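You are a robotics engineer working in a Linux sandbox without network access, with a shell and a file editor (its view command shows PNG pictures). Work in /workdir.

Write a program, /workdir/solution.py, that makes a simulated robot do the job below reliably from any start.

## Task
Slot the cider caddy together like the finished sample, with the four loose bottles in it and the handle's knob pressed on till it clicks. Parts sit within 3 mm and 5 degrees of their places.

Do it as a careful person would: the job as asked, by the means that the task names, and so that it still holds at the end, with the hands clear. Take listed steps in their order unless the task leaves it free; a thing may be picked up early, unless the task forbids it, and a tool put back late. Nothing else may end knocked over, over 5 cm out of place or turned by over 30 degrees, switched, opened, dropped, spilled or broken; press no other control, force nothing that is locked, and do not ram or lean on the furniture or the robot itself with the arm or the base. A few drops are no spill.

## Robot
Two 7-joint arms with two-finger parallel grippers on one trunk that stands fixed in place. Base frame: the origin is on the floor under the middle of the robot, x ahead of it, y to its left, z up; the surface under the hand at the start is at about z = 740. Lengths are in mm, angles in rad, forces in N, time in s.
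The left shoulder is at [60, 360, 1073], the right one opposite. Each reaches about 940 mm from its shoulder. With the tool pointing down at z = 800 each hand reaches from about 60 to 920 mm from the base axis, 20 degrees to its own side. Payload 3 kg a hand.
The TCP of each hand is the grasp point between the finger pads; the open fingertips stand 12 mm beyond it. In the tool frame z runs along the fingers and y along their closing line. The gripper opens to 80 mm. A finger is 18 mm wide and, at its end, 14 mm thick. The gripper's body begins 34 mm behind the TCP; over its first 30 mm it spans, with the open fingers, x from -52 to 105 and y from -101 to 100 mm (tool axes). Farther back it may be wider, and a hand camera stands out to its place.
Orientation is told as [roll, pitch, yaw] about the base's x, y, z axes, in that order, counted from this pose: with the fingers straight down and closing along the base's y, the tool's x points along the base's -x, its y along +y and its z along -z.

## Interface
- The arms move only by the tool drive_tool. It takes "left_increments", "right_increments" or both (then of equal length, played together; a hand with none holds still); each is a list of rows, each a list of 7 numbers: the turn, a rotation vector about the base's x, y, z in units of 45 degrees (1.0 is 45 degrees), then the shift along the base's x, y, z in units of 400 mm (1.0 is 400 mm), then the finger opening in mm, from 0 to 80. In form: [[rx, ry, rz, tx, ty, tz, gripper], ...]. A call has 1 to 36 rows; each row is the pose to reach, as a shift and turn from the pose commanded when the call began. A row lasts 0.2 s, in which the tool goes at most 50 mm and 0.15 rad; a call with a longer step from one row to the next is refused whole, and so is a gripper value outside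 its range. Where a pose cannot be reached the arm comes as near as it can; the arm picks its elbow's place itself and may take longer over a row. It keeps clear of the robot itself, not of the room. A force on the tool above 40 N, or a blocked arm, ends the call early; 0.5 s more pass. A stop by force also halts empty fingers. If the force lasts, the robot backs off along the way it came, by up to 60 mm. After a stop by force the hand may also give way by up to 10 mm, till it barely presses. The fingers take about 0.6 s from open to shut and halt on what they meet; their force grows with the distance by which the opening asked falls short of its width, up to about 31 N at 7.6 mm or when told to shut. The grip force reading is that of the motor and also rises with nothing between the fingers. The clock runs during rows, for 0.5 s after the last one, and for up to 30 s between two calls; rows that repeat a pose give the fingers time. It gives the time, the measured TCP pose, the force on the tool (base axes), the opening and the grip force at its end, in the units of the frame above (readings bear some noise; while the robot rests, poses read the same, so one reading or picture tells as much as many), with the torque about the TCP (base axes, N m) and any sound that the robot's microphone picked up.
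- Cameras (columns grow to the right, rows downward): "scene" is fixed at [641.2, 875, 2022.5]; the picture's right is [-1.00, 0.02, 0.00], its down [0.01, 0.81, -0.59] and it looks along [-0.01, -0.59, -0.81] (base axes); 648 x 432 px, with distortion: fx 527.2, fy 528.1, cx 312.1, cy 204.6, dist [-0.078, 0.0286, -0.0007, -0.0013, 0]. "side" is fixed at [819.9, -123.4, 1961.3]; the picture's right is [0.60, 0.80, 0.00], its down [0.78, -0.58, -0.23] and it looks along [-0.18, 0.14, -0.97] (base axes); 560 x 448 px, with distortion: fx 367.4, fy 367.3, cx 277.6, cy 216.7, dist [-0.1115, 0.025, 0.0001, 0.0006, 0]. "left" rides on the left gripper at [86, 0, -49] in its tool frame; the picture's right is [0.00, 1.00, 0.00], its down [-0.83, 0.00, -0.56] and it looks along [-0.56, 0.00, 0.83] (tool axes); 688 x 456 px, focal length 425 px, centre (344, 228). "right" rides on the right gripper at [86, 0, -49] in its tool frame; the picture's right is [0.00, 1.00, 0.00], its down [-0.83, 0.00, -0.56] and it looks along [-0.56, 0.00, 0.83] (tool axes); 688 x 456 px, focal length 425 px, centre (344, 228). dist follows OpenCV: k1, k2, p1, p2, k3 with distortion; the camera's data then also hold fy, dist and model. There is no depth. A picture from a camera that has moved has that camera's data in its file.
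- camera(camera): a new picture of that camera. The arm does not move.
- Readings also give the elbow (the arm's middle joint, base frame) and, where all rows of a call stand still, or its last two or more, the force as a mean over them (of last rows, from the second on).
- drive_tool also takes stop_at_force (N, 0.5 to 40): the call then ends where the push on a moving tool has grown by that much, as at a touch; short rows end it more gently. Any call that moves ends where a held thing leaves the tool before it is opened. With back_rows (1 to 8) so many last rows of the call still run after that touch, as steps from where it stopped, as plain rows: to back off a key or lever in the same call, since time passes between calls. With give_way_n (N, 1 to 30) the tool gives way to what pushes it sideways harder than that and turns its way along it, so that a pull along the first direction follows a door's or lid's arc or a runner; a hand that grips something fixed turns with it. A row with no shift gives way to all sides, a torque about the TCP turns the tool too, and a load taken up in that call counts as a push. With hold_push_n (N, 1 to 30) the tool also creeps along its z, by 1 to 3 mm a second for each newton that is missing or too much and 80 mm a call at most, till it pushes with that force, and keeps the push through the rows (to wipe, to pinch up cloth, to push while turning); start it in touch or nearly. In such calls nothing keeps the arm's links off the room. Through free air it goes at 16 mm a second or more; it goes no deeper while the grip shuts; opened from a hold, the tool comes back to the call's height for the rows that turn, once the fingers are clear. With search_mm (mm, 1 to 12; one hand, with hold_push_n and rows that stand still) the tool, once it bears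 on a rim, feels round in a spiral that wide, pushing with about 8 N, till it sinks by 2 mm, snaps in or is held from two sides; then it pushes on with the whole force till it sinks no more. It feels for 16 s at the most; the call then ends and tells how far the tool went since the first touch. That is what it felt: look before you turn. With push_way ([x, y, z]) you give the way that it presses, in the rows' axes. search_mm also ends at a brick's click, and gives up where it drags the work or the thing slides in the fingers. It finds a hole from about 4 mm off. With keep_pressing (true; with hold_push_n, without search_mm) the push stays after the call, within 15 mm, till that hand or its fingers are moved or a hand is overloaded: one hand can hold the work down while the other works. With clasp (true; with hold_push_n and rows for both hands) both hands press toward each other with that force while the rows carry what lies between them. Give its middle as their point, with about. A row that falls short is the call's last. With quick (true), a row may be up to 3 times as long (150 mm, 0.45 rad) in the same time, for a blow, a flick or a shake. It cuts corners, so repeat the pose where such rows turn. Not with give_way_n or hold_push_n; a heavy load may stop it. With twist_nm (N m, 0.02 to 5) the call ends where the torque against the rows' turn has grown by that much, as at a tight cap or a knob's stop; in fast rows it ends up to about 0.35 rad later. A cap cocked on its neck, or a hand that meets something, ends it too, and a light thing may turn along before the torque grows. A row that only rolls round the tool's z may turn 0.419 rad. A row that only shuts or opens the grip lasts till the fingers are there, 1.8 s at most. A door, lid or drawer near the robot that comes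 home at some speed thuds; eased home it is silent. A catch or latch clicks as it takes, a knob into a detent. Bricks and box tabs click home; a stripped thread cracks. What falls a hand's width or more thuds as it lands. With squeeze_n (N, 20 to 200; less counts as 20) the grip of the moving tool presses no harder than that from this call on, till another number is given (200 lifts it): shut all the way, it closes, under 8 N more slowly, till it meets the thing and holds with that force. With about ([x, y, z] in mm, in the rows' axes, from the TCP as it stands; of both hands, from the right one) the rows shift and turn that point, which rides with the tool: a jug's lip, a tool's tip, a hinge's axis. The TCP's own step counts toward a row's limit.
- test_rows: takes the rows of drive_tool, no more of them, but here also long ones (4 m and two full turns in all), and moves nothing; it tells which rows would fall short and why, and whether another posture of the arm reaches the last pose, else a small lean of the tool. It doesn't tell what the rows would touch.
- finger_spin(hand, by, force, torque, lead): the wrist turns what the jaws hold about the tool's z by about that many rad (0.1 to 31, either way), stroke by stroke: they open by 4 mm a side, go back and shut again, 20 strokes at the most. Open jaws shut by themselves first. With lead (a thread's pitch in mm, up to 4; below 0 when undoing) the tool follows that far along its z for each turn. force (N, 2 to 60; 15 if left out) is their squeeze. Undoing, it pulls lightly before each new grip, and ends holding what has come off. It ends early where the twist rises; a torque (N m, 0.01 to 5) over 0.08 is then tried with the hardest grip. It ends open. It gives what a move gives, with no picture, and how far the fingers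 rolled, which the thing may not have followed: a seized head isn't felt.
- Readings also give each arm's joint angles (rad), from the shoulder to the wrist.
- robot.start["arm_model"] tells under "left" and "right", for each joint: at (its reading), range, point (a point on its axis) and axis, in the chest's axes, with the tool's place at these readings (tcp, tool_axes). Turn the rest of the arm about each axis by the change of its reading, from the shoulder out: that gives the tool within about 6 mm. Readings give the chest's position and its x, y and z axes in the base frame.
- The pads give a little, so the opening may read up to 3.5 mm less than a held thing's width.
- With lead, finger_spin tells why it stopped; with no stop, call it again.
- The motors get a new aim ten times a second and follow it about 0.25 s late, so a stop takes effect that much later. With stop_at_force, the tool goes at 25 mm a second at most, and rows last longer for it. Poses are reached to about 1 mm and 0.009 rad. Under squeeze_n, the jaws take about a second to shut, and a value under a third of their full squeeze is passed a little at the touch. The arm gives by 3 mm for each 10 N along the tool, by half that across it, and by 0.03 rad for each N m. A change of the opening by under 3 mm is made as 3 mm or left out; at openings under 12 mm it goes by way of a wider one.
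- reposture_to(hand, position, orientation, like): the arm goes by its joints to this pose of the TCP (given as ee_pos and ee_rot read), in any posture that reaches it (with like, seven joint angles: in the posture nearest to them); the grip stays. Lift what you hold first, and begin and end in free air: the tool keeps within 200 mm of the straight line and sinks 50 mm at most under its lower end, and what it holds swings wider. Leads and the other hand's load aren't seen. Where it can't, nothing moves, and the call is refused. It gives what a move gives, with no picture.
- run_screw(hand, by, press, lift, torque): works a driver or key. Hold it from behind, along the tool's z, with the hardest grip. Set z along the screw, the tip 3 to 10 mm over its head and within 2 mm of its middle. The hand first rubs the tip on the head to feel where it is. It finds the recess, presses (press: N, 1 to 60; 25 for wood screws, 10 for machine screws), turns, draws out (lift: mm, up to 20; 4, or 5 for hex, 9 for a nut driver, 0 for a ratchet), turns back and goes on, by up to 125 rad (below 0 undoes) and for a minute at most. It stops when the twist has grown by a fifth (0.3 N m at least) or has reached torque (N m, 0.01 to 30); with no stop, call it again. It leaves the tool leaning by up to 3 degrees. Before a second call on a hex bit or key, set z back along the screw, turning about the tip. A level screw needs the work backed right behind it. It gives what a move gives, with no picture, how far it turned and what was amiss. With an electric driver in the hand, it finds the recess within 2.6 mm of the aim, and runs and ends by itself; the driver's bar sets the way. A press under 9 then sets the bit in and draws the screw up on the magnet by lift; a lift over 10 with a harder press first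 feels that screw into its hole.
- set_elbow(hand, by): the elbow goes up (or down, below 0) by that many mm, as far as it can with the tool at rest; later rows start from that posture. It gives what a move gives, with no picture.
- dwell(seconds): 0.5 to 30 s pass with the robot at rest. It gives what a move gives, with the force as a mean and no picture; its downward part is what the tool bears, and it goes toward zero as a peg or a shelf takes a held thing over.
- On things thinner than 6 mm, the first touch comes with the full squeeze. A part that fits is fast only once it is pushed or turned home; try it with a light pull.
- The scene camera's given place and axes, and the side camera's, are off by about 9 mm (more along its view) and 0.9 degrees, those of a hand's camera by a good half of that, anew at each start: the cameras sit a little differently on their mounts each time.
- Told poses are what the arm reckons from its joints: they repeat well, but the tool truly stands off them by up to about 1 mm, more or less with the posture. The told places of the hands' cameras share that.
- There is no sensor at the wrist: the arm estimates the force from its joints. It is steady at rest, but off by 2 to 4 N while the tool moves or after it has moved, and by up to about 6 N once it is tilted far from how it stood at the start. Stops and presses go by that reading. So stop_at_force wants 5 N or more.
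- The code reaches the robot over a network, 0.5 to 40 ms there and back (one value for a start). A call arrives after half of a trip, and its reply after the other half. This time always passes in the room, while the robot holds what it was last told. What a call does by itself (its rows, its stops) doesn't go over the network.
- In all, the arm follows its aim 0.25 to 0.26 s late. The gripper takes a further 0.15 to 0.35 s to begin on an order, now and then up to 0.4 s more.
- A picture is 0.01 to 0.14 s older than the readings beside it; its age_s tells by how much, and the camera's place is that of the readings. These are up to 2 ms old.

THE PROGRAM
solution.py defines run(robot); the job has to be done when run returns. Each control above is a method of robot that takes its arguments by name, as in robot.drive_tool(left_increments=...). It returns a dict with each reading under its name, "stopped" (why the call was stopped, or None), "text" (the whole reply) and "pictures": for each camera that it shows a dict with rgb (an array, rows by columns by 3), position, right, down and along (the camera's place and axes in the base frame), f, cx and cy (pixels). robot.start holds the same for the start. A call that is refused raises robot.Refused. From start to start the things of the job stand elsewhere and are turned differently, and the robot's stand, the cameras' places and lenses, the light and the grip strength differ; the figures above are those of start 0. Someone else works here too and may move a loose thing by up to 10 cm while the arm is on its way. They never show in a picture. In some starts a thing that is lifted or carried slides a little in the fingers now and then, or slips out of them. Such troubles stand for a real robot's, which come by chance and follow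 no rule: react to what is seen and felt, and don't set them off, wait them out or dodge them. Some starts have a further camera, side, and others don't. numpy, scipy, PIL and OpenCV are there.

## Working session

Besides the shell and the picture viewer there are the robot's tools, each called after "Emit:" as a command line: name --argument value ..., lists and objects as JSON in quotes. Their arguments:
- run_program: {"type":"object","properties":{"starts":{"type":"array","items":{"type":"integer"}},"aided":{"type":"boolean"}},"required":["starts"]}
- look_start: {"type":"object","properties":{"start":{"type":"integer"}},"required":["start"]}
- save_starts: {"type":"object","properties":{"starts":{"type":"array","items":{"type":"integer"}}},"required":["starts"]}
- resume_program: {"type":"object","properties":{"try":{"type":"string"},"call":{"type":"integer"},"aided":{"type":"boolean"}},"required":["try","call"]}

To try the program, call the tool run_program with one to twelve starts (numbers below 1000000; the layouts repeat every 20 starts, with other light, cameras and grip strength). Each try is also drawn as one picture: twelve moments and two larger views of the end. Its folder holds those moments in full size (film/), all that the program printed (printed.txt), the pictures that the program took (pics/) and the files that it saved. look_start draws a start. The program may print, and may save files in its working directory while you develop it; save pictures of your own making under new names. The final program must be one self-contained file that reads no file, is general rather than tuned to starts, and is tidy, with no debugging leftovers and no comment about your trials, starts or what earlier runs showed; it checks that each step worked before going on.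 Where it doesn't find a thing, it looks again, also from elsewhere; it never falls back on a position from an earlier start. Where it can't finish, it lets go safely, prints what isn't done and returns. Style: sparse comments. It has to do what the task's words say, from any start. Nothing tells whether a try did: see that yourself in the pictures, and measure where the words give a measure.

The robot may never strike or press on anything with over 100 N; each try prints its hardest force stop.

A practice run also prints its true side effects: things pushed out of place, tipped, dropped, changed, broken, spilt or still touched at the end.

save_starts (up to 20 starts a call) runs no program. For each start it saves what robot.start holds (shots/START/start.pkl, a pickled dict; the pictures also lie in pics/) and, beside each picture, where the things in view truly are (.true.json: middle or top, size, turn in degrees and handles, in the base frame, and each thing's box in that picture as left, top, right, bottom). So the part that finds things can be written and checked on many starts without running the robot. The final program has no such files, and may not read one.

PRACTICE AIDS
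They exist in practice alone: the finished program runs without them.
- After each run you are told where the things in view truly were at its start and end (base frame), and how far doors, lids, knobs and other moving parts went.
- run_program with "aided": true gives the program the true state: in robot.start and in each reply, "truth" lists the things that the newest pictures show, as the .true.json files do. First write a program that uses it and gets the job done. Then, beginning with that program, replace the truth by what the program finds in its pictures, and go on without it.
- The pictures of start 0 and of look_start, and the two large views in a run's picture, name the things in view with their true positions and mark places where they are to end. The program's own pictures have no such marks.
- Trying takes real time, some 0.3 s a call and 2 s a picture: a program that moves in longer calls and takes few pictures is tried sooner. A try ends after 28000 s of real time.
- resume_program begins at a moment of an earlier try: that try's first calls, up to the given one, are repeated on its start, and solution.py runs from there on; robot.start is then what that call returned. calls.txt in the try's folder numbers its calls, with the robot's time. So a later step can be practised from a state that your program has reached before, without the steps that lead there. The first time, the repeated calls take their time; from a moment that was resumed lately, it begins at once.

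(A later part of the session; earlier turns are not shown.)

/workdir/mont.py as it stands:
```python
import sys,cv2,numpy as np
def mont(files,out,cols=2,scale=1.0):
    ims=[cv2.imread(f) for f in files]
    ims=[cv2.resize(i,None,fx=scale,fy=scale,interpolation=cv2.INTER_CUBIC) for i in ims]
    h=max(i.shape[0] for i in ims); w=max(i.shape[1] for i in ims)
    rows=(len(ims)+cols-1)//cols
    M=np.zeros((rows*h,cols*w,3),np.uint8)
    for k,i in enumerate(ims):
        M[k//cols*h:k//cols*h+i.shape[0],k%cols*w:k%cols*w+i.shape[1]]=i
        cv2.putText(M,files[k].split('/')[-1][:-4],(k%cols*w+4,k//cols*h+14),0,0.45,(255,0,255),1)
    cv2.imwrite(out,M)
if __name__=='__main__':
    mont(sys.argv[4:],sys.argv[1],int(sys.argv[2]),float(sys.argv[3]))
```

View /workdir/v/a.png

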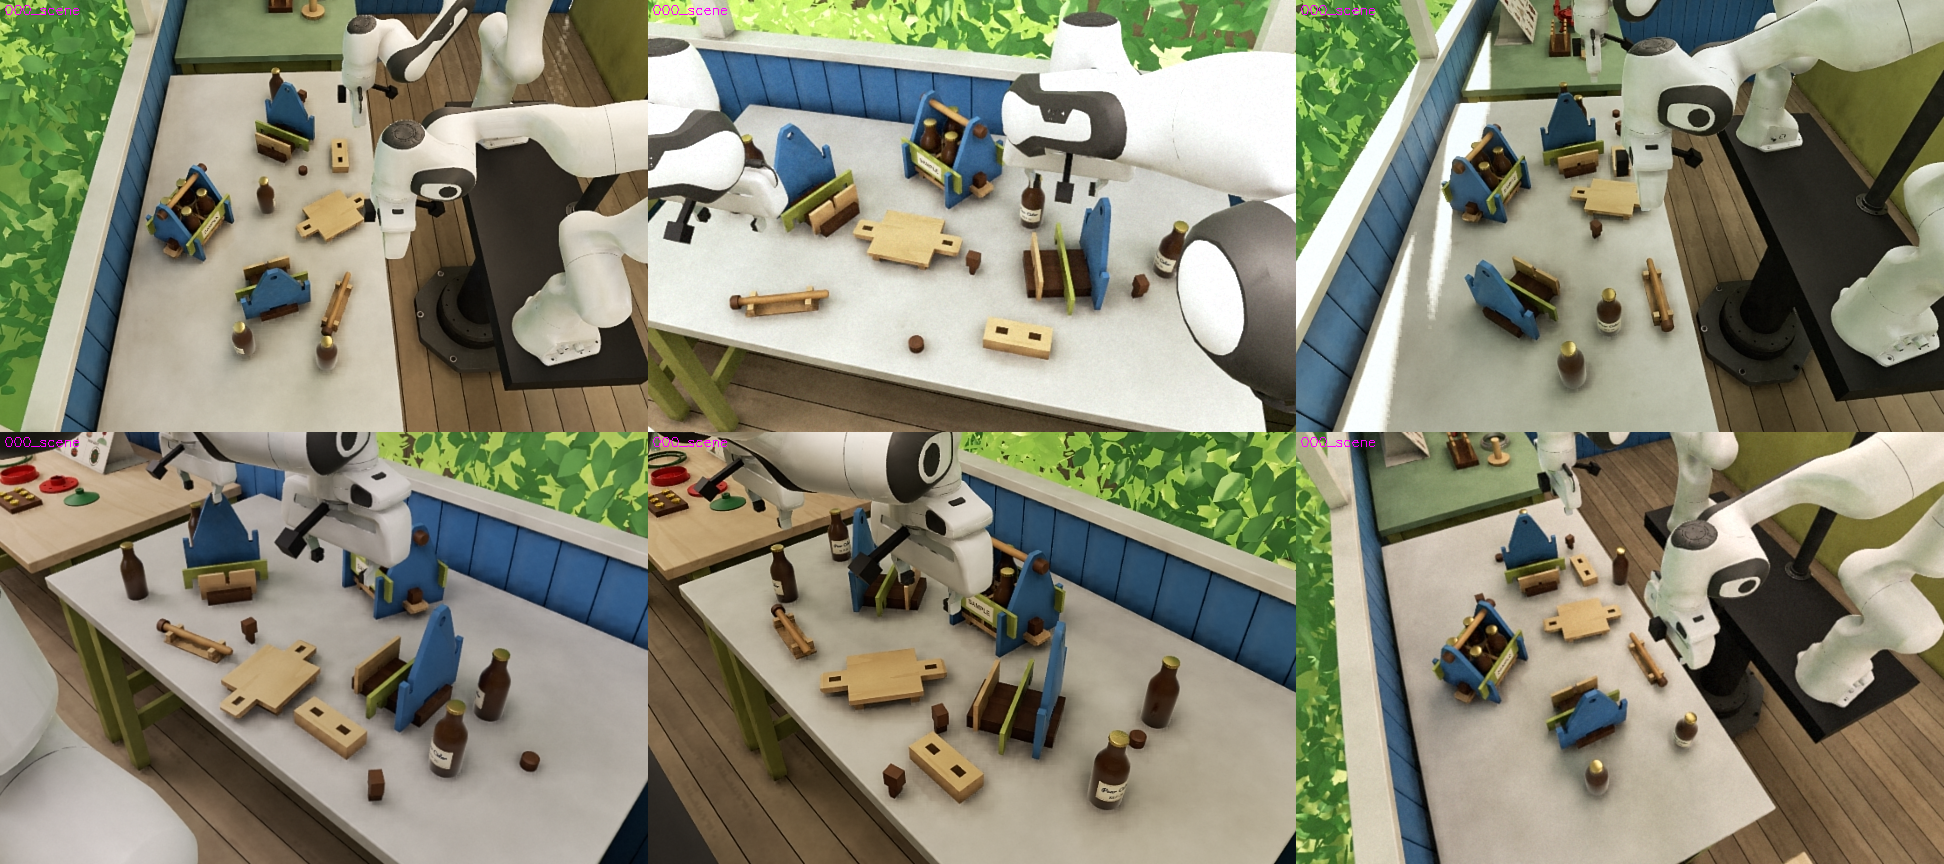

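View /workdir/v/b.png

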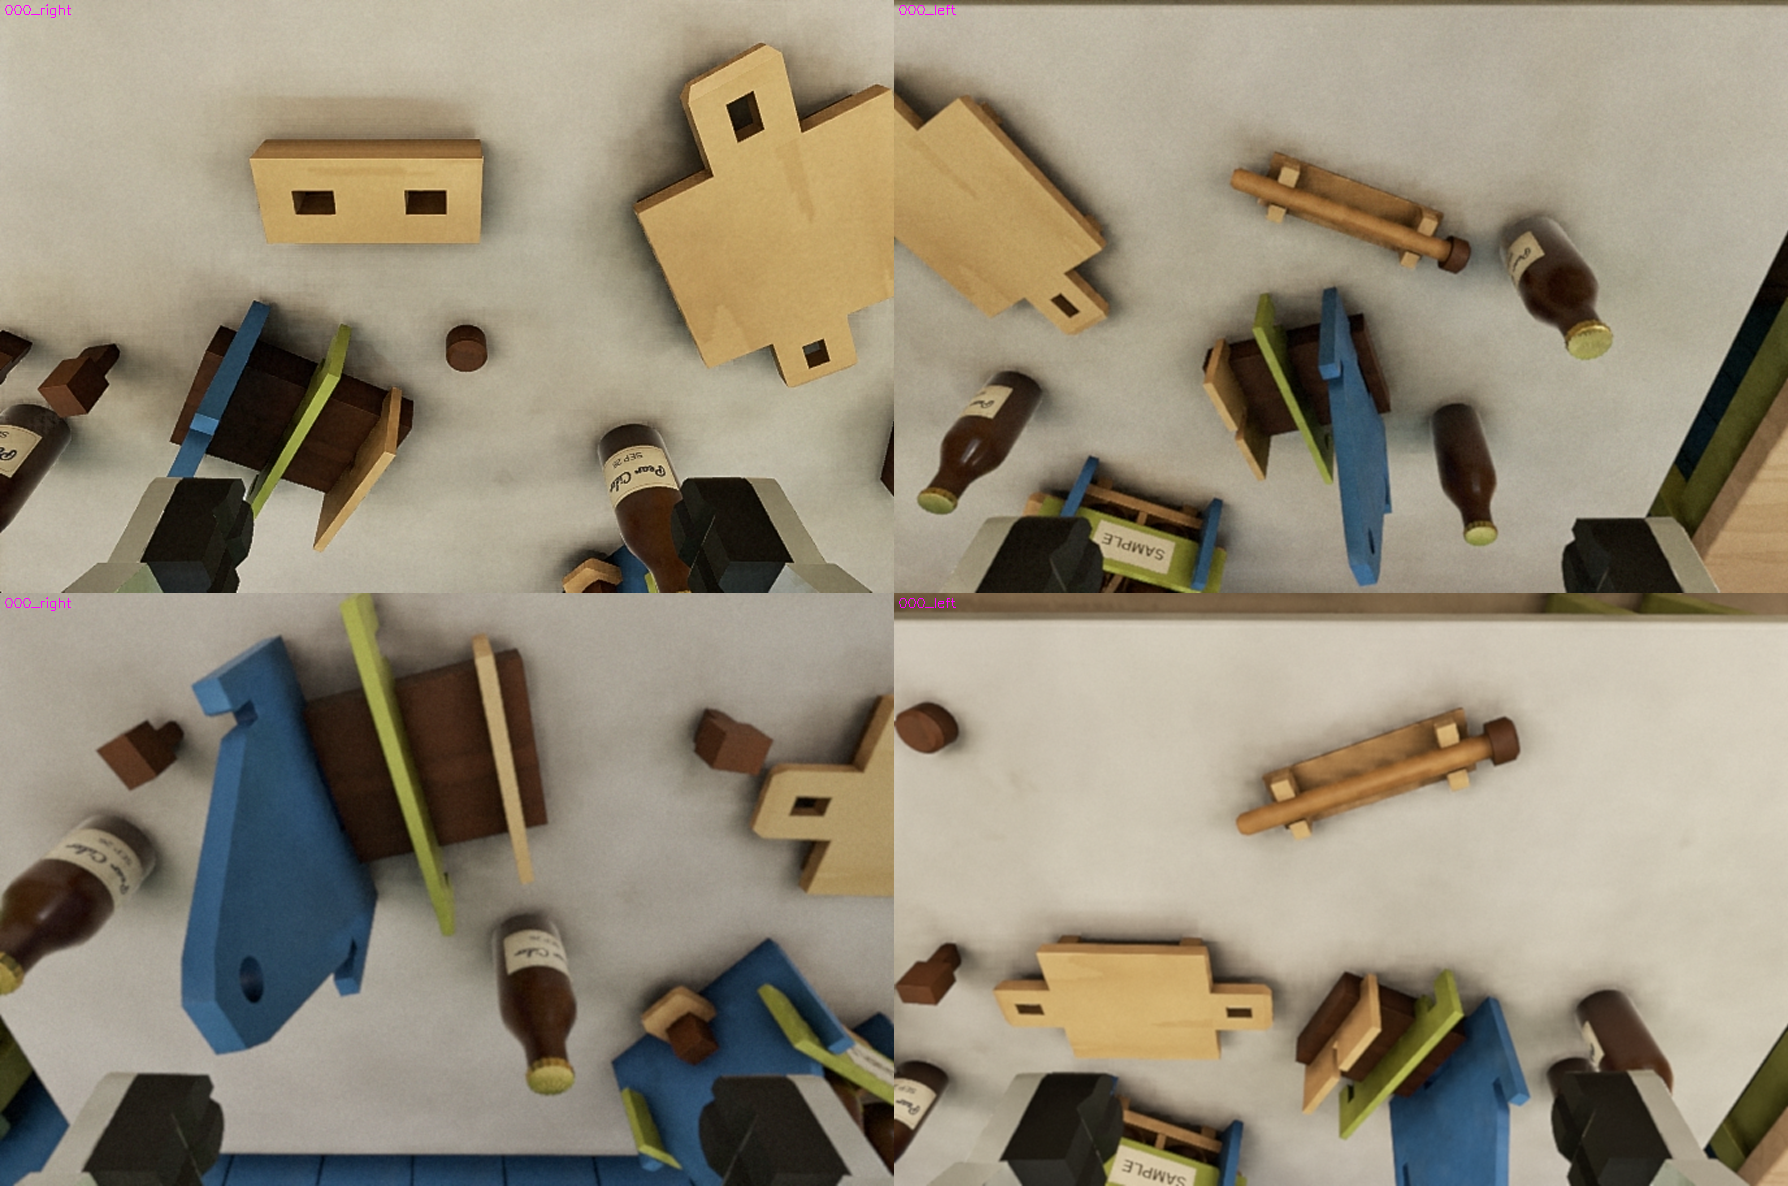

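```bash
cd /workdir; cat > lay.py <<'E'
import json,pickle,cv2,numpy as np
col={'caddy floor':(100,180,230),'caddy divider':(0,120,255),'caddy end':(255,100,0),'locking peg':(0,0,255),'caddy rail':(0,200,0),'pear cider bottle':(0,0,100),'caddy handle':(200,0,200),'handle knob':(0,0,0)}
W,H=480,300;S=0.35
M=np.full((5*H,4*W,3),255,np.uint8)
for s in range(20):
    seen={}
    for c in ['scene','side','left','right']:
        try: t=json.load(open(f'shots/{s}/pics/000_{c}.true.json'))['things']
        except: continue
        for x in t: seen[(x['name'],tuple(x['centre']))]=x
    st=pickle.load(open(f'shots/{s}/start.pkl','rb'))
    ox,oy=s%4*W,s//4*H
    P=lambda x,y:(int(ox+W/2-y*S),int(oy+H-(x-250)*S))
    cv2.rectangle(M,(ox,oy),(ox+W,oy+H),(0,0,0),1)
    for gx in (400,600,800,1000): cv2.line(M,P(gx,-680),P(gx,680),(230,230,230))
    for gy in (-400,-200,0,200,400): cv2.line(M,P(250,gy),P(1100,gy),(230,230,230))
    cv2.putText(M,f"{s} {'side' if 'side' in st['pictures'] else ''}",(ox+4,oy+16),0,.6,(0,0,0),2)
    for x in seen.values():
        a=np.radians(x['yaw']);l,w=x['size'][:2]
        if x['name']=='caddy handle': l,w=28,187
        R=np.array([[np.cos(a),-np.sin(a)],[np.sin(a),np.cos(a)]])
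        pts=[P(*(np.array(x['centre'][:2])+R@[i*l/2,j*w/2])) for i,j in((1,1),(1,-1),(-1,-1),(-1,1))]
        cv2.polylines(M,[np.array(pts)],True,col.get(x['name'],(150,150,150)),1,cv2.LINE_AA)
    print(s,[ (x['name'],x['centre'],x['yaw']) for x in seen.values() if x['name'] not in col], [x['centre'][2] for x in seen.values() if x['name']=='locking peg'],len(seen))
cv2.imwrite('v/lay.png',M)
E
python3 lay.py
```

```text
0 [('key holder', [550.0, -240.0, 755.0], -90.0)] [766.0, 766.0] 16
1 [('grooved holder', [669.0, -155.0, 754.0], -76.0)] [766.0, 766.0] 16
2 [('handle rest', [512.0, 247.0, 752.0], -86.0)] [766.0, 766.0] 16
3 [('grooved holder', [677.0, 257.0, 754.0], -123.0)] [766.0, 766.0] 16
4 [('key holder', [500.0, -190.0, 755.0], -90.0)] [766.0, 766.0] 16
5 [('handle rest', [479.0, 106.0, 752.0], -89.0)] [766.0, 766.0] 16
6 [('grooved holder', [652.0, -184.0, 754.0], -86.0)] [766.0, 766.0] 16
7 [('key holder', [500.0, -290.0, 755.0], -90.0)] [766.0, 766.0] 16
8 [('handle rest', [572.0, 303.0, 752.0], -118.0)] [766.0, 766.0] 16
9 [('handle rest', [505.0, 337.0, 752.0], -80.0)] [766.0, 766.0] 16
10 [('key holder', [500.0, -290.0, 755.0], -90.0)] [766.0, 766.0] 16
11 [('handle rest', [475.0, 194.0, 752.0], -96.0)] [766.0, 766.0] 16
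12 [('key holder', [500.0, -190.0, 755.0], -90.0)] [766.0, 766.0] 16
13 [('grooved holder', [713.0, 261.0, 754.0], -80.0)] [766.0, 766.0] 16
14 [('handle rest', [461.0, 269.0, 752.0], -76.0)] [766.0, 766.0] 16
15 [('key holder', [600.0, -240.0, 755.0], -90.0)] [766.0, 766.0] 16
16 [('key holder', [550.0, -240.0, 755.0], -90.0)] [766.0, 766.0] 16
17 [('key holder', [550.0, -190.0, 755.0], -90.0)] [766.0, 766.0] 16
18 [('key holder', [500.0, -190.0, 755.0], -90.0)] [766.0, 766.0] 16
19 [('grooved holder', [770.0, -121.0, 754.0], -101.0)] [766.0, 766.0] 16
```

View /workdir/v/lay.png

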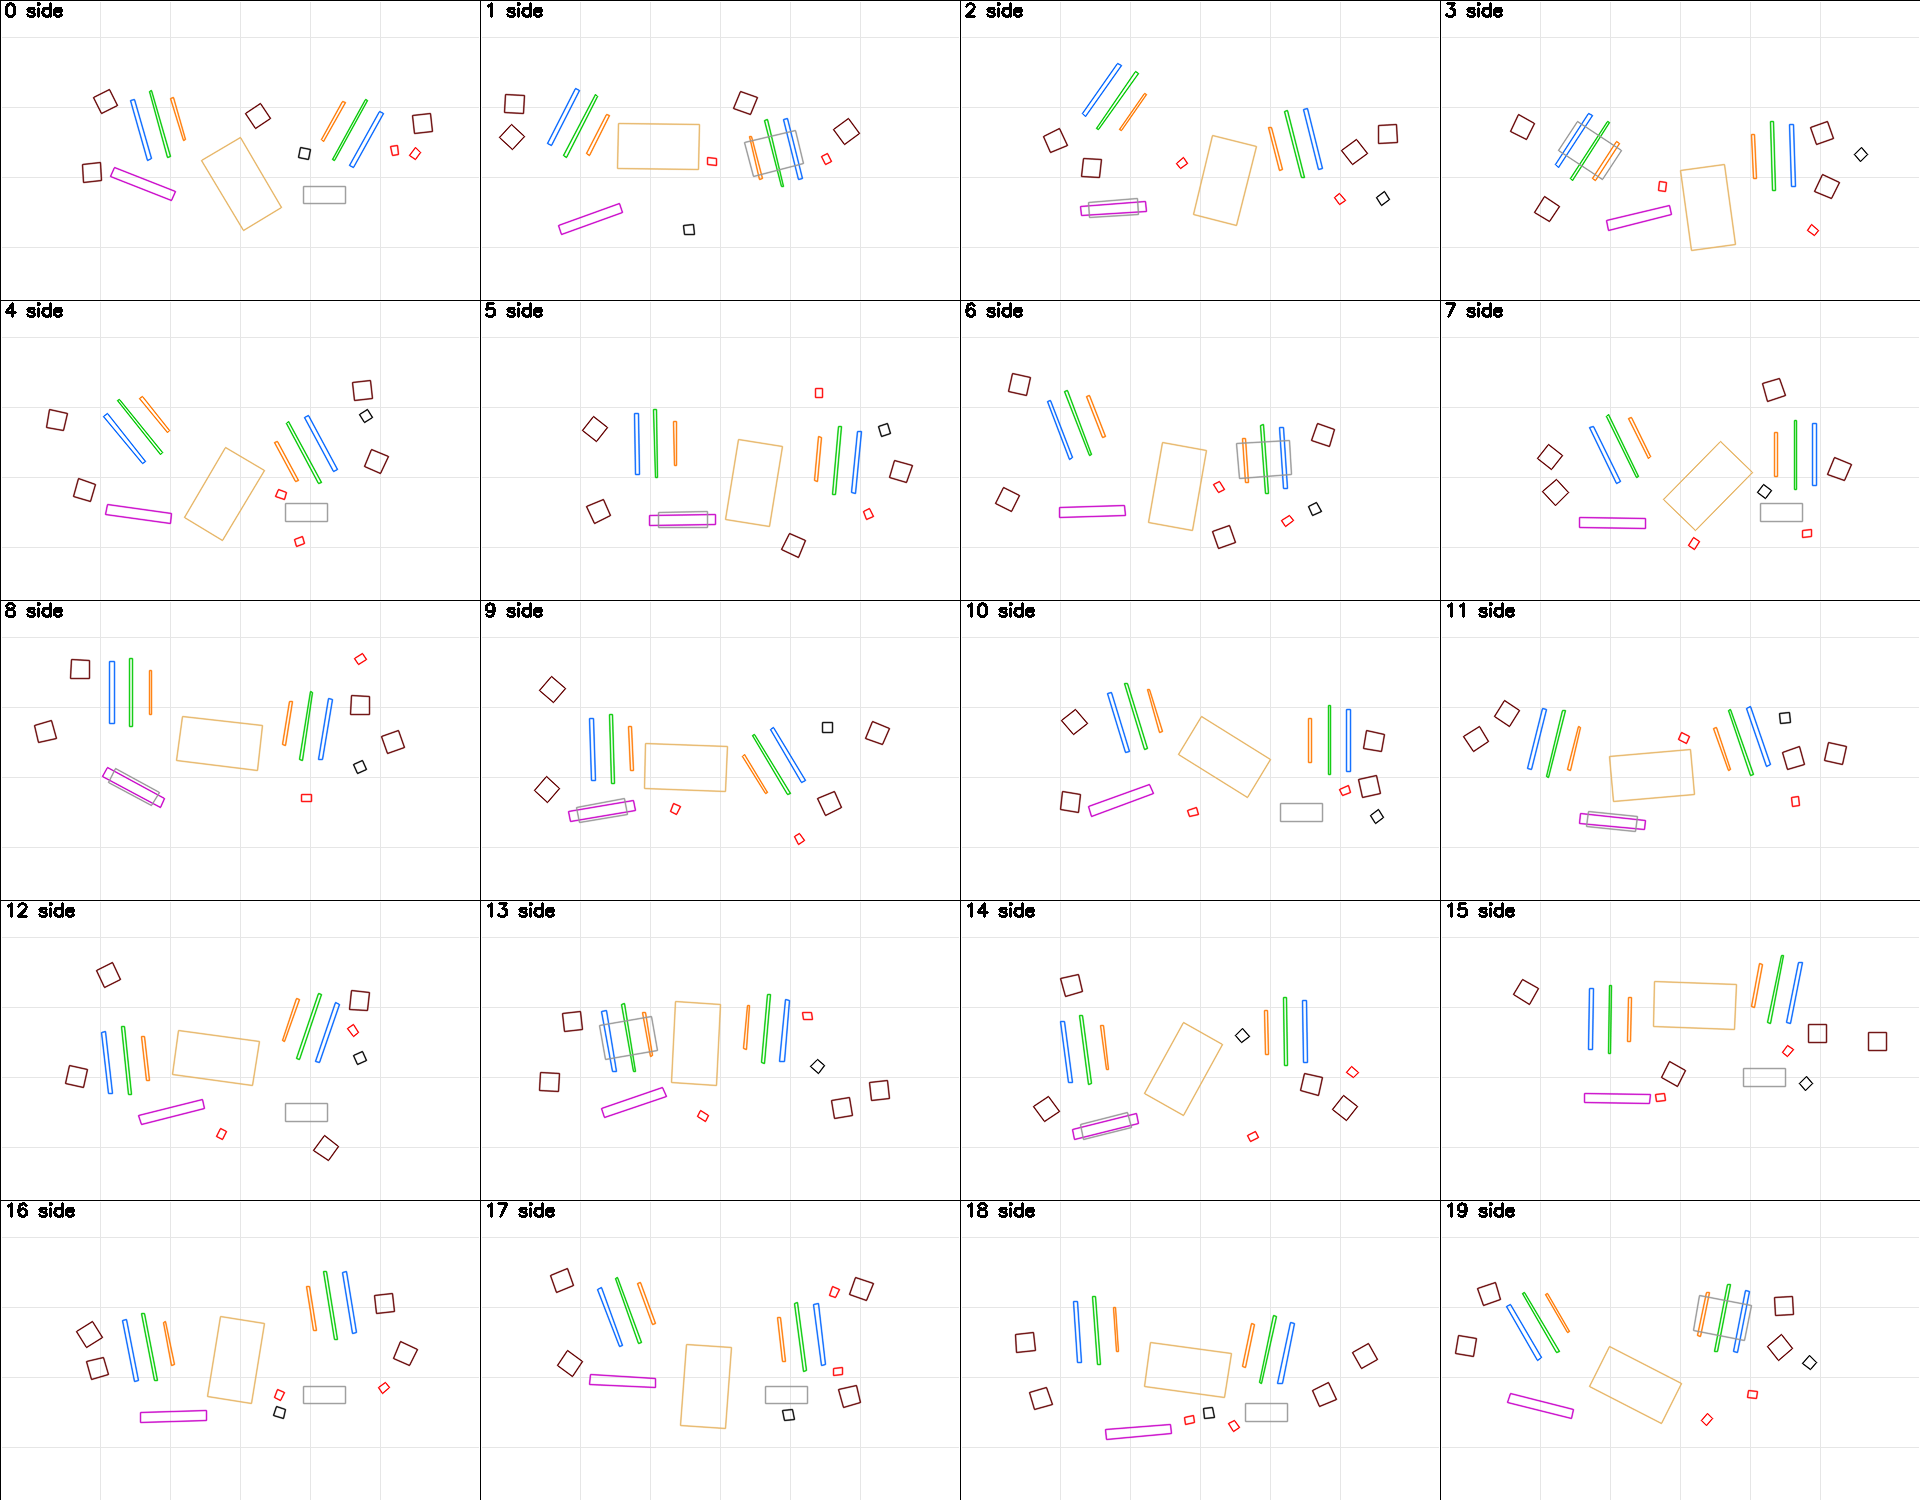

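```bash
cd /workdir; cat > solution.py <<'E'
import numpy as np, pickle
from scipy.spatial.transform import Rotation as Rot
R0=np.diag([-1.,1,-1])
def rot(r,p,y): return Rot.from_euler('xyz',[r,p,y]).as_matrix()@R0
class Arm:
    def __init__(s,robot,h):
        s.r=robot;s.h=h;s.upd(robot.start);s.g=80
    def upd(s,o):
        s.p=np.array(o[s.h+'_ee_pos']);s.R=rot(*o[s.h+'_ee_rot']);s.o=o
    def go(s,p,R):
        p=np.array(p,float)
        rv=Rot.from_matrix(R@s.R.T).as_rotvec();d=p-s.p
        n=int(max(np.linalg.norm(d)/40,np.linalg.norm(rv)/.13))+1
        rows=[[*(rv*k/n/(np.pi/4)),*(d*k/n/400),s.g] for k in range(1,n+1)]
        rows.append(rows[-1])
        o=s.r.drive_tool(**{s.h+'_increments':rows});s.upd(o)
        print('go',s.h,p.round(1),s.p,o['stopped'],list(o.get('pictures',{})))
        return o
def run(robot):
    print([a for a in dir(robot) if not a.startswith('_')])
    L=Arm(robot,'left');Rr=Arm(robot,'right')
    pics=[]
    def look(a,target,yaw,elev,dist):
        R=rot(0,-(np.radians(55.8-elev)),np.radians(yaw))
        along=R@np.array([-.562,0,.827]);c=np.array(target)-along*dist
        p=c-R@np.array([86,0,-49.])
        hi=max(p[2],a.p[2],1020)
        a.go([*a.p[:2],hi],a.R); a.go([*p[:2],hi],R); o=a.go(p,R)
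        o=robot.camera(camera=a.h);pics.append(o['pictures'][a.h]);return o
    o=L.go(L.p+[0,100,0],L.R);print(o['text']);print({k:v for k,v in o.items() if k not in('pictures','text')})
    print(robot.test_rows(left_increments=[[0,0,0,2,0,0,80]]))
    o=look(Rr,[950,50,830],0,30,300);print(o['text'])
    look(Rr,[950,50,830],40,30,300)
    look(Rr,[950,50,830],75,30,300)
    look(Rr,[950,50,830],20,60,350)
    look(Rr,[581,-5,760],31,56,250)
    look(Rr,[581,-5,760],100,30,250)
    look(Rr,[670,-470,760],0,40,200)
    look(Rr,[735,-314,820],-90,30,330)
    look(Rr,[735,-314,820],60,35,330)
    Rr.go([*Rr.p[:2],1080],Rr.R);Rr.go([500,-350,1080],R0)
    look(L,[752,229,820],-74,35,330)
    look(L,[752,229,820],100,35,330)
    look(L,[581,277,764],-21,50,200)
    pickle.dump(pics,open('pics.pkl','wb'))
E
```

```text
(no output)
```

Emit:
run_program --starts '[0]' --aided true

```text
start 0: the program ran to its end; ended at 69 s after 52 calls; force stops 0; side effects: none; picture: runs/002_start0/film.png
truly, at the start (base frame, mm): caddy floor middle [581.0, -5.0, 754.0], turned 31.0 degrees; caddy divider middle [767.0, 176.0, 778.0], turned 16.0 degrees; caddy divider middle [761.0, -266.0, 778.0], turned -29.0 degrees; caddy end middle [736.0, 282.0, 849.0], turned 16.0 degrees; locking peg middle [668.0, -501.0, 766.0], turned 144.0 degrees; caddy rail middle [752.0, 229.0, 773.0], turned 16.0 degrees; caddy end middle [708.0, -362.0, 849.0], turned -29.0 degrees; locking peg middle [677.0, -442.0, 766.0], turned 10.0 degrees; caddy rail middle [735.0, -314.0, 773.0], turned -29.0 degrees; pear cider bottle middle [614.0, 423.0, 806.0], turned 5.0 degrees; pear cider bottle middle [817.0, 384.0, 806.0], turned 116.0 degrees; pear cider bottle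 middle [754.0, -522.0, 806.0], turned -82.0 degrees; pear cider bottle middle [776.0, -51.0, 806.0], turned -56.0 degrees; caddy handle middle [581.0, 277.0, 764.0], turned -21.0 degrees; handle knob middle [668.0, -185.0, 751.0], turned -102.0 degrees; key holder middle [550.0, -240.0, 755.0], turned -90.0 degrees
truly, at the end (base frame, mm): caddy floor middle [581.0, -5.0, 754.0], turned 31.0 degrees; caddy divider middle [767.0, 176.0, 778.0], turned 16.0 degrees; caddy divider middle [761.0, -266.0, 778.0], turned -29.0 degrees; caddy end middle [736.0, 282.0, 849.0], turned 16.0 degrees; locking peg middle [668.0, -501.0, 766.0], turned 144.0 degrees; caddy rail middle [752.0, 229.0, 773.0], turned 16.0 degrees; caddy end middle [708.0, -362.0, 849.0], turned -29.0 degrees; locking peg middle [677.0, -442.0, 766.0], turned 10.0 degrees; caddy rail middle [735.0, -314.0, 773.0], turned -29.0 degrees; pear cider bottle middle [614.0, 423.0, 806.0], turned 5.0 degrees; pear cider bottle middle [817.0, 384.0, 806.0], turned 116.0 degrees; pear cider bottle middle [754.0, -522.0, 806.0], turned -82.0 degrees; pear cider bottle middle [776.0, -51.0, 806.0], turned -56.0 degrees; caddy handle middle [581.0, 277.0, 764.0], turned -21.0 degrees; handle knob middle [668.0, -185.0, 751.0], turned -102.0 degrees; handle rest middle [582.0, 276.0, 752.0], turned -111.0 degrees
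 'key holder', 'centre': [550.0, -240.0, 755.0], 'size': [120.0, 50.0, 30.0], 'yaw': -90.0, 'tilt': 0, 'foot_top_z': [740.0, 770.0]}], 'pictures': {}}
go right [ 514.  -194.9 1020. ] [ 514.  -194.5 1019.7] None []
go right [ 789.   50. 1020.] [ 788.7   49.3 1020.4] None []
go right [789.   50.  973.3] [789.5  50.  973.5] None []
taken
go right [ 789.5   50.  1020. ] [ 789.5   50.3 1019.7] None []
go right [ 826.7  -53.5 1020. ] [ 826.8  -54.1 1020.2] None []
go right [826.7 -53.5 973.3] [826.4 -53.1 972.7] None []
go right [ 826.4  -53.1 1020. ] [ 826.3  -52.8 1020.3] None []
go right [ 908.3 -105.5 1020. ] [ 873.7  -85.3 1019.5] None []
go right [ 908.3 -105.5  973.3] [ 874.8  -86.2 1017.8] None []
go right [ 874.8  -86.2 1077.9] [ 873.1  -86.9 1026.5] None []
go right [ 862.8   18.3 1077.9] [ 871.6  -85.4 1027.7] None []
go right [ 862.8   18.3 1077.9] [ 871.8  -84.4 1027.9] None []
go right [ 871.8  -84.4 1027.9] [ 871.8  -84.4 1027.8] None []
go right [ 534.8  -32.8 1027.9] [ 534.   -33.1 1029.2] None []
go right [534.8 -32.8 917.9] [534.7 -32.9 916.9] None []
go right [ 534.7  -32.9 1020. ] [ 535.2  -32.5 1020.3] None []
go right [ 601.4 -120.9 1020. ] [ 601.3 -120.9 1020.1] None []
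go right [ 601.4 -120.9  878.3] [ 600.8 -120.8  877.7] None []
go right [ 600.8 -120.8 1020. ] [ 601.4 -121.  1020.6] None []
go right [ 612.9 -470.  1020. ] [ 612.8 -470.1 1020.3] None []
go right [ 612.9 -470.   864.8] [ 613.2 -469.8  863.6] None []
go right [ 613.2 -469.8 1020. ] [ 612.4 -469.9 1020.6] None []
go right [ 735. -127. 1020.] [ 735.6 -126.8 1020.4] None []
go right [ 735.  -127.   978.3] [ 734.9 -127.   978.1] None []
go right [ 734.9 -127.  1020. ] [ 735.2 -127.2 1019.7] None []
go right [ 648.8 -463.4 1020. ] [ 648.3 -463.5 1020. ] None []
go right [ 648.8 -463.4  994. ] [ 649.2 -463.4  993.8] None []
go right [ 649.2 -463.4 1080. ] [ 648.9 -463.1 1079.9] None []
go right [ 500. -350. 1080.] [ 499.7 -350.6 1080.6] None []
go left [ 484.8  366.2 1098. ] [ 485.   365.9 1097.9] None []
go left [ 704.5  394.8 1098. ] [ 704.5  394.6 1097.9] None []
go left [704.5 394.8 994. ] [705.  395.1 993.9] None []
go left [ 705.   395.1 1020. ] [ 704.9  394.8 1020.9] None []
go left [ 782.    59.1 1020. ] [ 775.    86.1 1019.4] None []
go left [782.   59.1 994. ] [ 775.1   86.1 1018.2] None []
go left [ 775.1   86.1 1020. ] [ 774.8   85.8 1020.3] None []
go left [ 545.5  290.6 1020. ] [ 545.   290.  1019.8] None []
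go left [545.5 290.6 877.1] [546.2 290.9 876.9] None []
```

```bash
cd /workdir; ls runs/002_start0 runs/002_start0/*/ | head -80; head -c 3500 runs/002_start0/printed.txt; echo; head -20 runs/002_start0/calls.txt | cut -c1-200; grep -v "^go" runs/002_start0/printed.txt | cut -c1-400 | tail -32
```

```text
runs/002_start0:
calls.txt
film
film.png
pics
pics.pkl
printed.txt
solution.py

runs/002_start0/film/:
00_0s.png
01_5s.png
02_11s.png
03_21s.png
04_27s.png
05_32s.png
06_39s.png
07_46s.png
08_52s.png
09_62s.png
10_68s.png
11_69s.png

runs/002_start0/pics/:
000_left.json
000_left.png
000_right.json
000_right.png
000_scene.json
000_scene.png
000_side.json
000_side.png
007_right.json
007_right.png
012_right.json
012_right.png
016_right.json
016_right.png
021_right.json
021_right.png
026_right.json
026_right.png
031_right.json
031_right.png
036_right.json
036_right.png
041_right.json
041_right.png
046_right.json
046_right.png
053_left.json
053_left.png
059_left.json
059_left.png
064_left.json
064_left.png
['Refused', 'start']
go left [ 485.   366.3 1098.2] [ 484.8  366.2 1098. ] None []
time_s: 1.4
left_ee_pos: [484.8, 366.2, 1098.0]
left_ee_rot: [0.0, 0.0, -0.002]
left_force: [-0.2, 0.4, 1.1]
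left_ft_torque: [-0.11, -0.26, 0.01]
left_width: 80.1
left_gripper_force: 0.1
left_joint angles: [-0.005, -0.394, -0.007, 2.41, -0.003, 1.124, -0.012]
left_elbow: [15.0, 360.1, 1396.1]
right_ee_pos: [514.0, -194.7, 991.7]
right_ee_rot: [0.0, 0.0, 0.002]
right_force: [-0.2, -0.4, 0.0]
right_ft_torque: [0.13, 0.02, 0.05]
right_width: 80.1
right_gripper_force: 0.0
right_joint angles: [0.26, -0.087, 0.089, 2.393, 0.01, 0.836, 0.34]
right_elbow: [110.9, -339.0, 1395.1]
left joints allow a turn about the tool's z of: [4.538, -2.967]
chest position: [-0.0, 0.0, 1073.1]
chest axes: [[1.0, 0.0001, 0.0], [-0.0001, 1.0, 0.0], [0.0, 0.0, 1.0]]
{'stopped': None, 'time_s': 1.4, 'left_ee_pos': [484.8, 366.2, 1098.0], 'left_ee_rot': [0.0, 0.0, -0.002], 'left_force': [-0.2, 0.4, 1.1], 'left_ft_torque': [-0.11, -0.26, 0.01], 'left_width': 80.1, 'left_gripper_force': 0.1, 'left_joint angles': [-0.005, -0.394, -0.007, 2.41, -0.003, 1.124, -0.012], 'left_elbow': [15.0, 360.1, 1396.1], 'right_ee_pos': [514.0, -194.7, 991.7], 'right_ee_rot': [0.0, 0.0, 0.002], 'right_force': [-0.2, -0.4, 0.0], 'right_ft_torque': [0.13, 0.02, 0.05], 'right_width': 80.1, 'right_gripper_force': 0.0, 'right_joint angles': [0.26, -0.087, 0.089, 2.393, 0.01, 0.836, 0.34], 'right_elbow': [110.9, -339.0, 1395.1], "left joints allow a turn about the tool's z of": [4.538, -2.967], 'chest position': [-0.0, 0.0, 1073.1], 'chest axes': [[1.0, 0.0001, 0.0], [-0.0001, 1.0, 0.0], [0.0, 0.0, 1.0]], 'truth': [{'name': 'caddy floor', 'centre': [581.0, -5.0, 754.0], 'size': [232.0, 128.0, 28.0], 'yaw': 31.0, 'tilt': 0, 'foot_top_z': [740.0, 768.0]}, {'name': 'caddy divider', 'centre': [767.0, 176.0, 778.0], 'size': [126.0, 8.0, 60.0], 'yaw': 16.0, 'tilt': 0, 'foot_top_z': [748.0, 808.0]}, {'name': 'caddy divider', 'centre': [761.0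, -266.0, 778.0], 'size': [126.0, 8.0, 60.0], 'yaw': -29.0, 'tilt': 180, 'foot_top_z': [748.0, 808.0]}, {'name': 'caddy end', 'centre': [736.0, 282.0, 849.0], 'size': [176.0, 12.0, 202.0], 'yaw': 16.0, 'tilt': 0, 'foot_top_z': [748.0, 950.0]}, {'name': 'locking peg', 'centre': [668.0, -501.0, 766.0], 'size': [26.0, 20.0, 52.0], 'yaw': 144.0, 'tilt': 0, 'foot_top_z': [740.0, 792.0]}, {'name': 'caddy rail', 'centre': [752.0, 229.0, 773.0], 'size': [196.0, 8.0, 50.0], 'yaw': 16.0, 'tilt': 0, 'foot_top_z': [748.0, 798.0]}, {'name': 'caddy end', 'centre': [708.0, -362.0, 849.0], 'size': [176.0, 12.0, 202.0], 'yaw': -29.0, 'tilt': 0, 'foot_top_z': [748.0, 950.0]}, {'name': 'locking peg', 'centre': [677.0, -442.0, 766.0], 'size': [26.0, 20.0, 52.0], 'yaw': 10.0, 'tilt': 0, 'foot_top_z': [740.0, 792.0]}, {'name': 'caddy rail', 'centre': [735.0, -314.0, 773.0], 'size': [196.0, 8.0, 50.0], 'yaw': -29.0, 'tilt': 0, 'foot_top_z': [748.0, 798.0]}, {'name': 'pear cider bottle', 'centre': [614.0, 423.0, 806.0], 'size': [52.0, 52.0, 132.0], 'yaw': 5.0, 'tilt': 0, 'foot_top_z': [740.0, 872.0]}, {'name': 'pear cider bottle', 'centre': [817.0, 384.0, 806.0], 'size': [52.0, 52.0, 132.0], 'yaw': 116.0, 'tilt': 0, 'foot_top_z': [740.0, 872.0]}, {'name': 'pear cider bottle', 'centre': [754.0, -522.0, 806.0], 'size': [52.0, 52.0, 132.0], 'yaw': -82.0, 'tilt': 0, 'foot_top_z': [740.0, 872.0]}, {'name': 'pear cider bottle', 'centre': [776.0, -51.0, 806.0], 'size': [52.0, 52.0, 132.0], 'yaw': -56.0, 'tilt': 
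1 1.4 s drive_tool
2 1.4 s test_rows
3 2.3 s drive_tool
4 5.2 s drive_tool
5 6.3 s drive_tool
6 6.3 s camera
7 7.4 s drive_tool
8 9.5 s drive_tool
9 10.6 s drive_tool
10 10.6 s camera
11 11.8 s drive_tool
12 13.2 s drive_tool
13 13.9 s drive_tool
14 13.9 s camera
15 14.7 s drive_tool
16 15.4 s drive_tool
17 16.1 s drive_tool
18 16.1 s camera
19 17.0 s drive_tool
20 20.1 s drive_tool
['Refused', 'start']
time_s: 1.4
left_ee_pos: [484.8, 366.2, 1098.0]
left_ee_rot: [0.0, 0.0, -0.002]
left_force: [-0.2, 0.4, 1.1]
left_ft_torque: [-0.11, -0.26, 0.01]
left_width: 80.1
left_gripper_force: 0.1
left_joint angles: [-0.005, -0.394, -0.007, 2.41, -0.003, 1.124, -0.012]
left_elbow: [15.0, 360.1, 1396.1]
right_ee_pos: [514.0, -194.7, 991.7]
right_ee_rot: [0.0, 0.0, 0.002]
right_force: [-0.2, -0.4, 0.0]
right_ft_torque: [0.13, 0.02, 0.05]
right_width: 80.1
right_gripper_force: 0.0
right_joint angles: [0.26, -0.087, 0.089, 2.393, 0.01, 0.836, 0.34]
right_elbow: [110.9, -339.0, 1395.1]
left joints allow a turn about the tool's z of: [4.538, -2.967]
chest position: [-0.0, 0.0, 1073.1]
chest axes: [[1.0, 0.0001, 0.0], [-0.0001, 1.0, 0.0], [0.0, 0.0, 1.0]]
{'stopped': None, 'time_s': 1.4, 'left_ee_pos': [484.8, 366.2, 1098.0], 'left_ee_rot': [0.0, 0.0, -0.002], 'left_force': [-0.2, 0.4, 1.1], 'left_ft_torque': [-0.11, -0.26, 0.01], 'left_width': 80.1, 'left_gripper_force': 0.1, 'left_joint angles': [-0.005, -0.394, -0.007, 2.41, -0.003, 1.124, -0.012], 'left_elbow': [15.0, 360.1, 1396.1], 'right_ee_pos': [514.0, -194.7, 991.7], 'right_ee_rot': [0.0,
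{'stopped': None, 'text': 'left hand would fall short: row 1 (row 1: the arm is stretched; short by 457.0 mm and 0.0 rad; no clear posture reaches the last pose from here)', 'left hand would fall short': 'row 1 (row 1: the arm is stretched; short by 457.0 mm and 0.0 rad; no clear posture reaches the last pose from here)', 'truth': [{'name': 'caddy floor', 'centre': [581.0, -5.0, 754.0], 'size': [2
taken
```

```bash
cd /workdir; P=runs/002_start0/pics; python3 mont.py v/a.png 2 1.4 $P/{007,012,016,026}_right.png;  python3 mont.py v/b.png 2 1.4 $P/{031,036,041,046}_right.png; python3 mont.py v/c.png 2 1.4 $P/{053,059,064}_left.png $P/021_right.png
```

```text
(no output)
```

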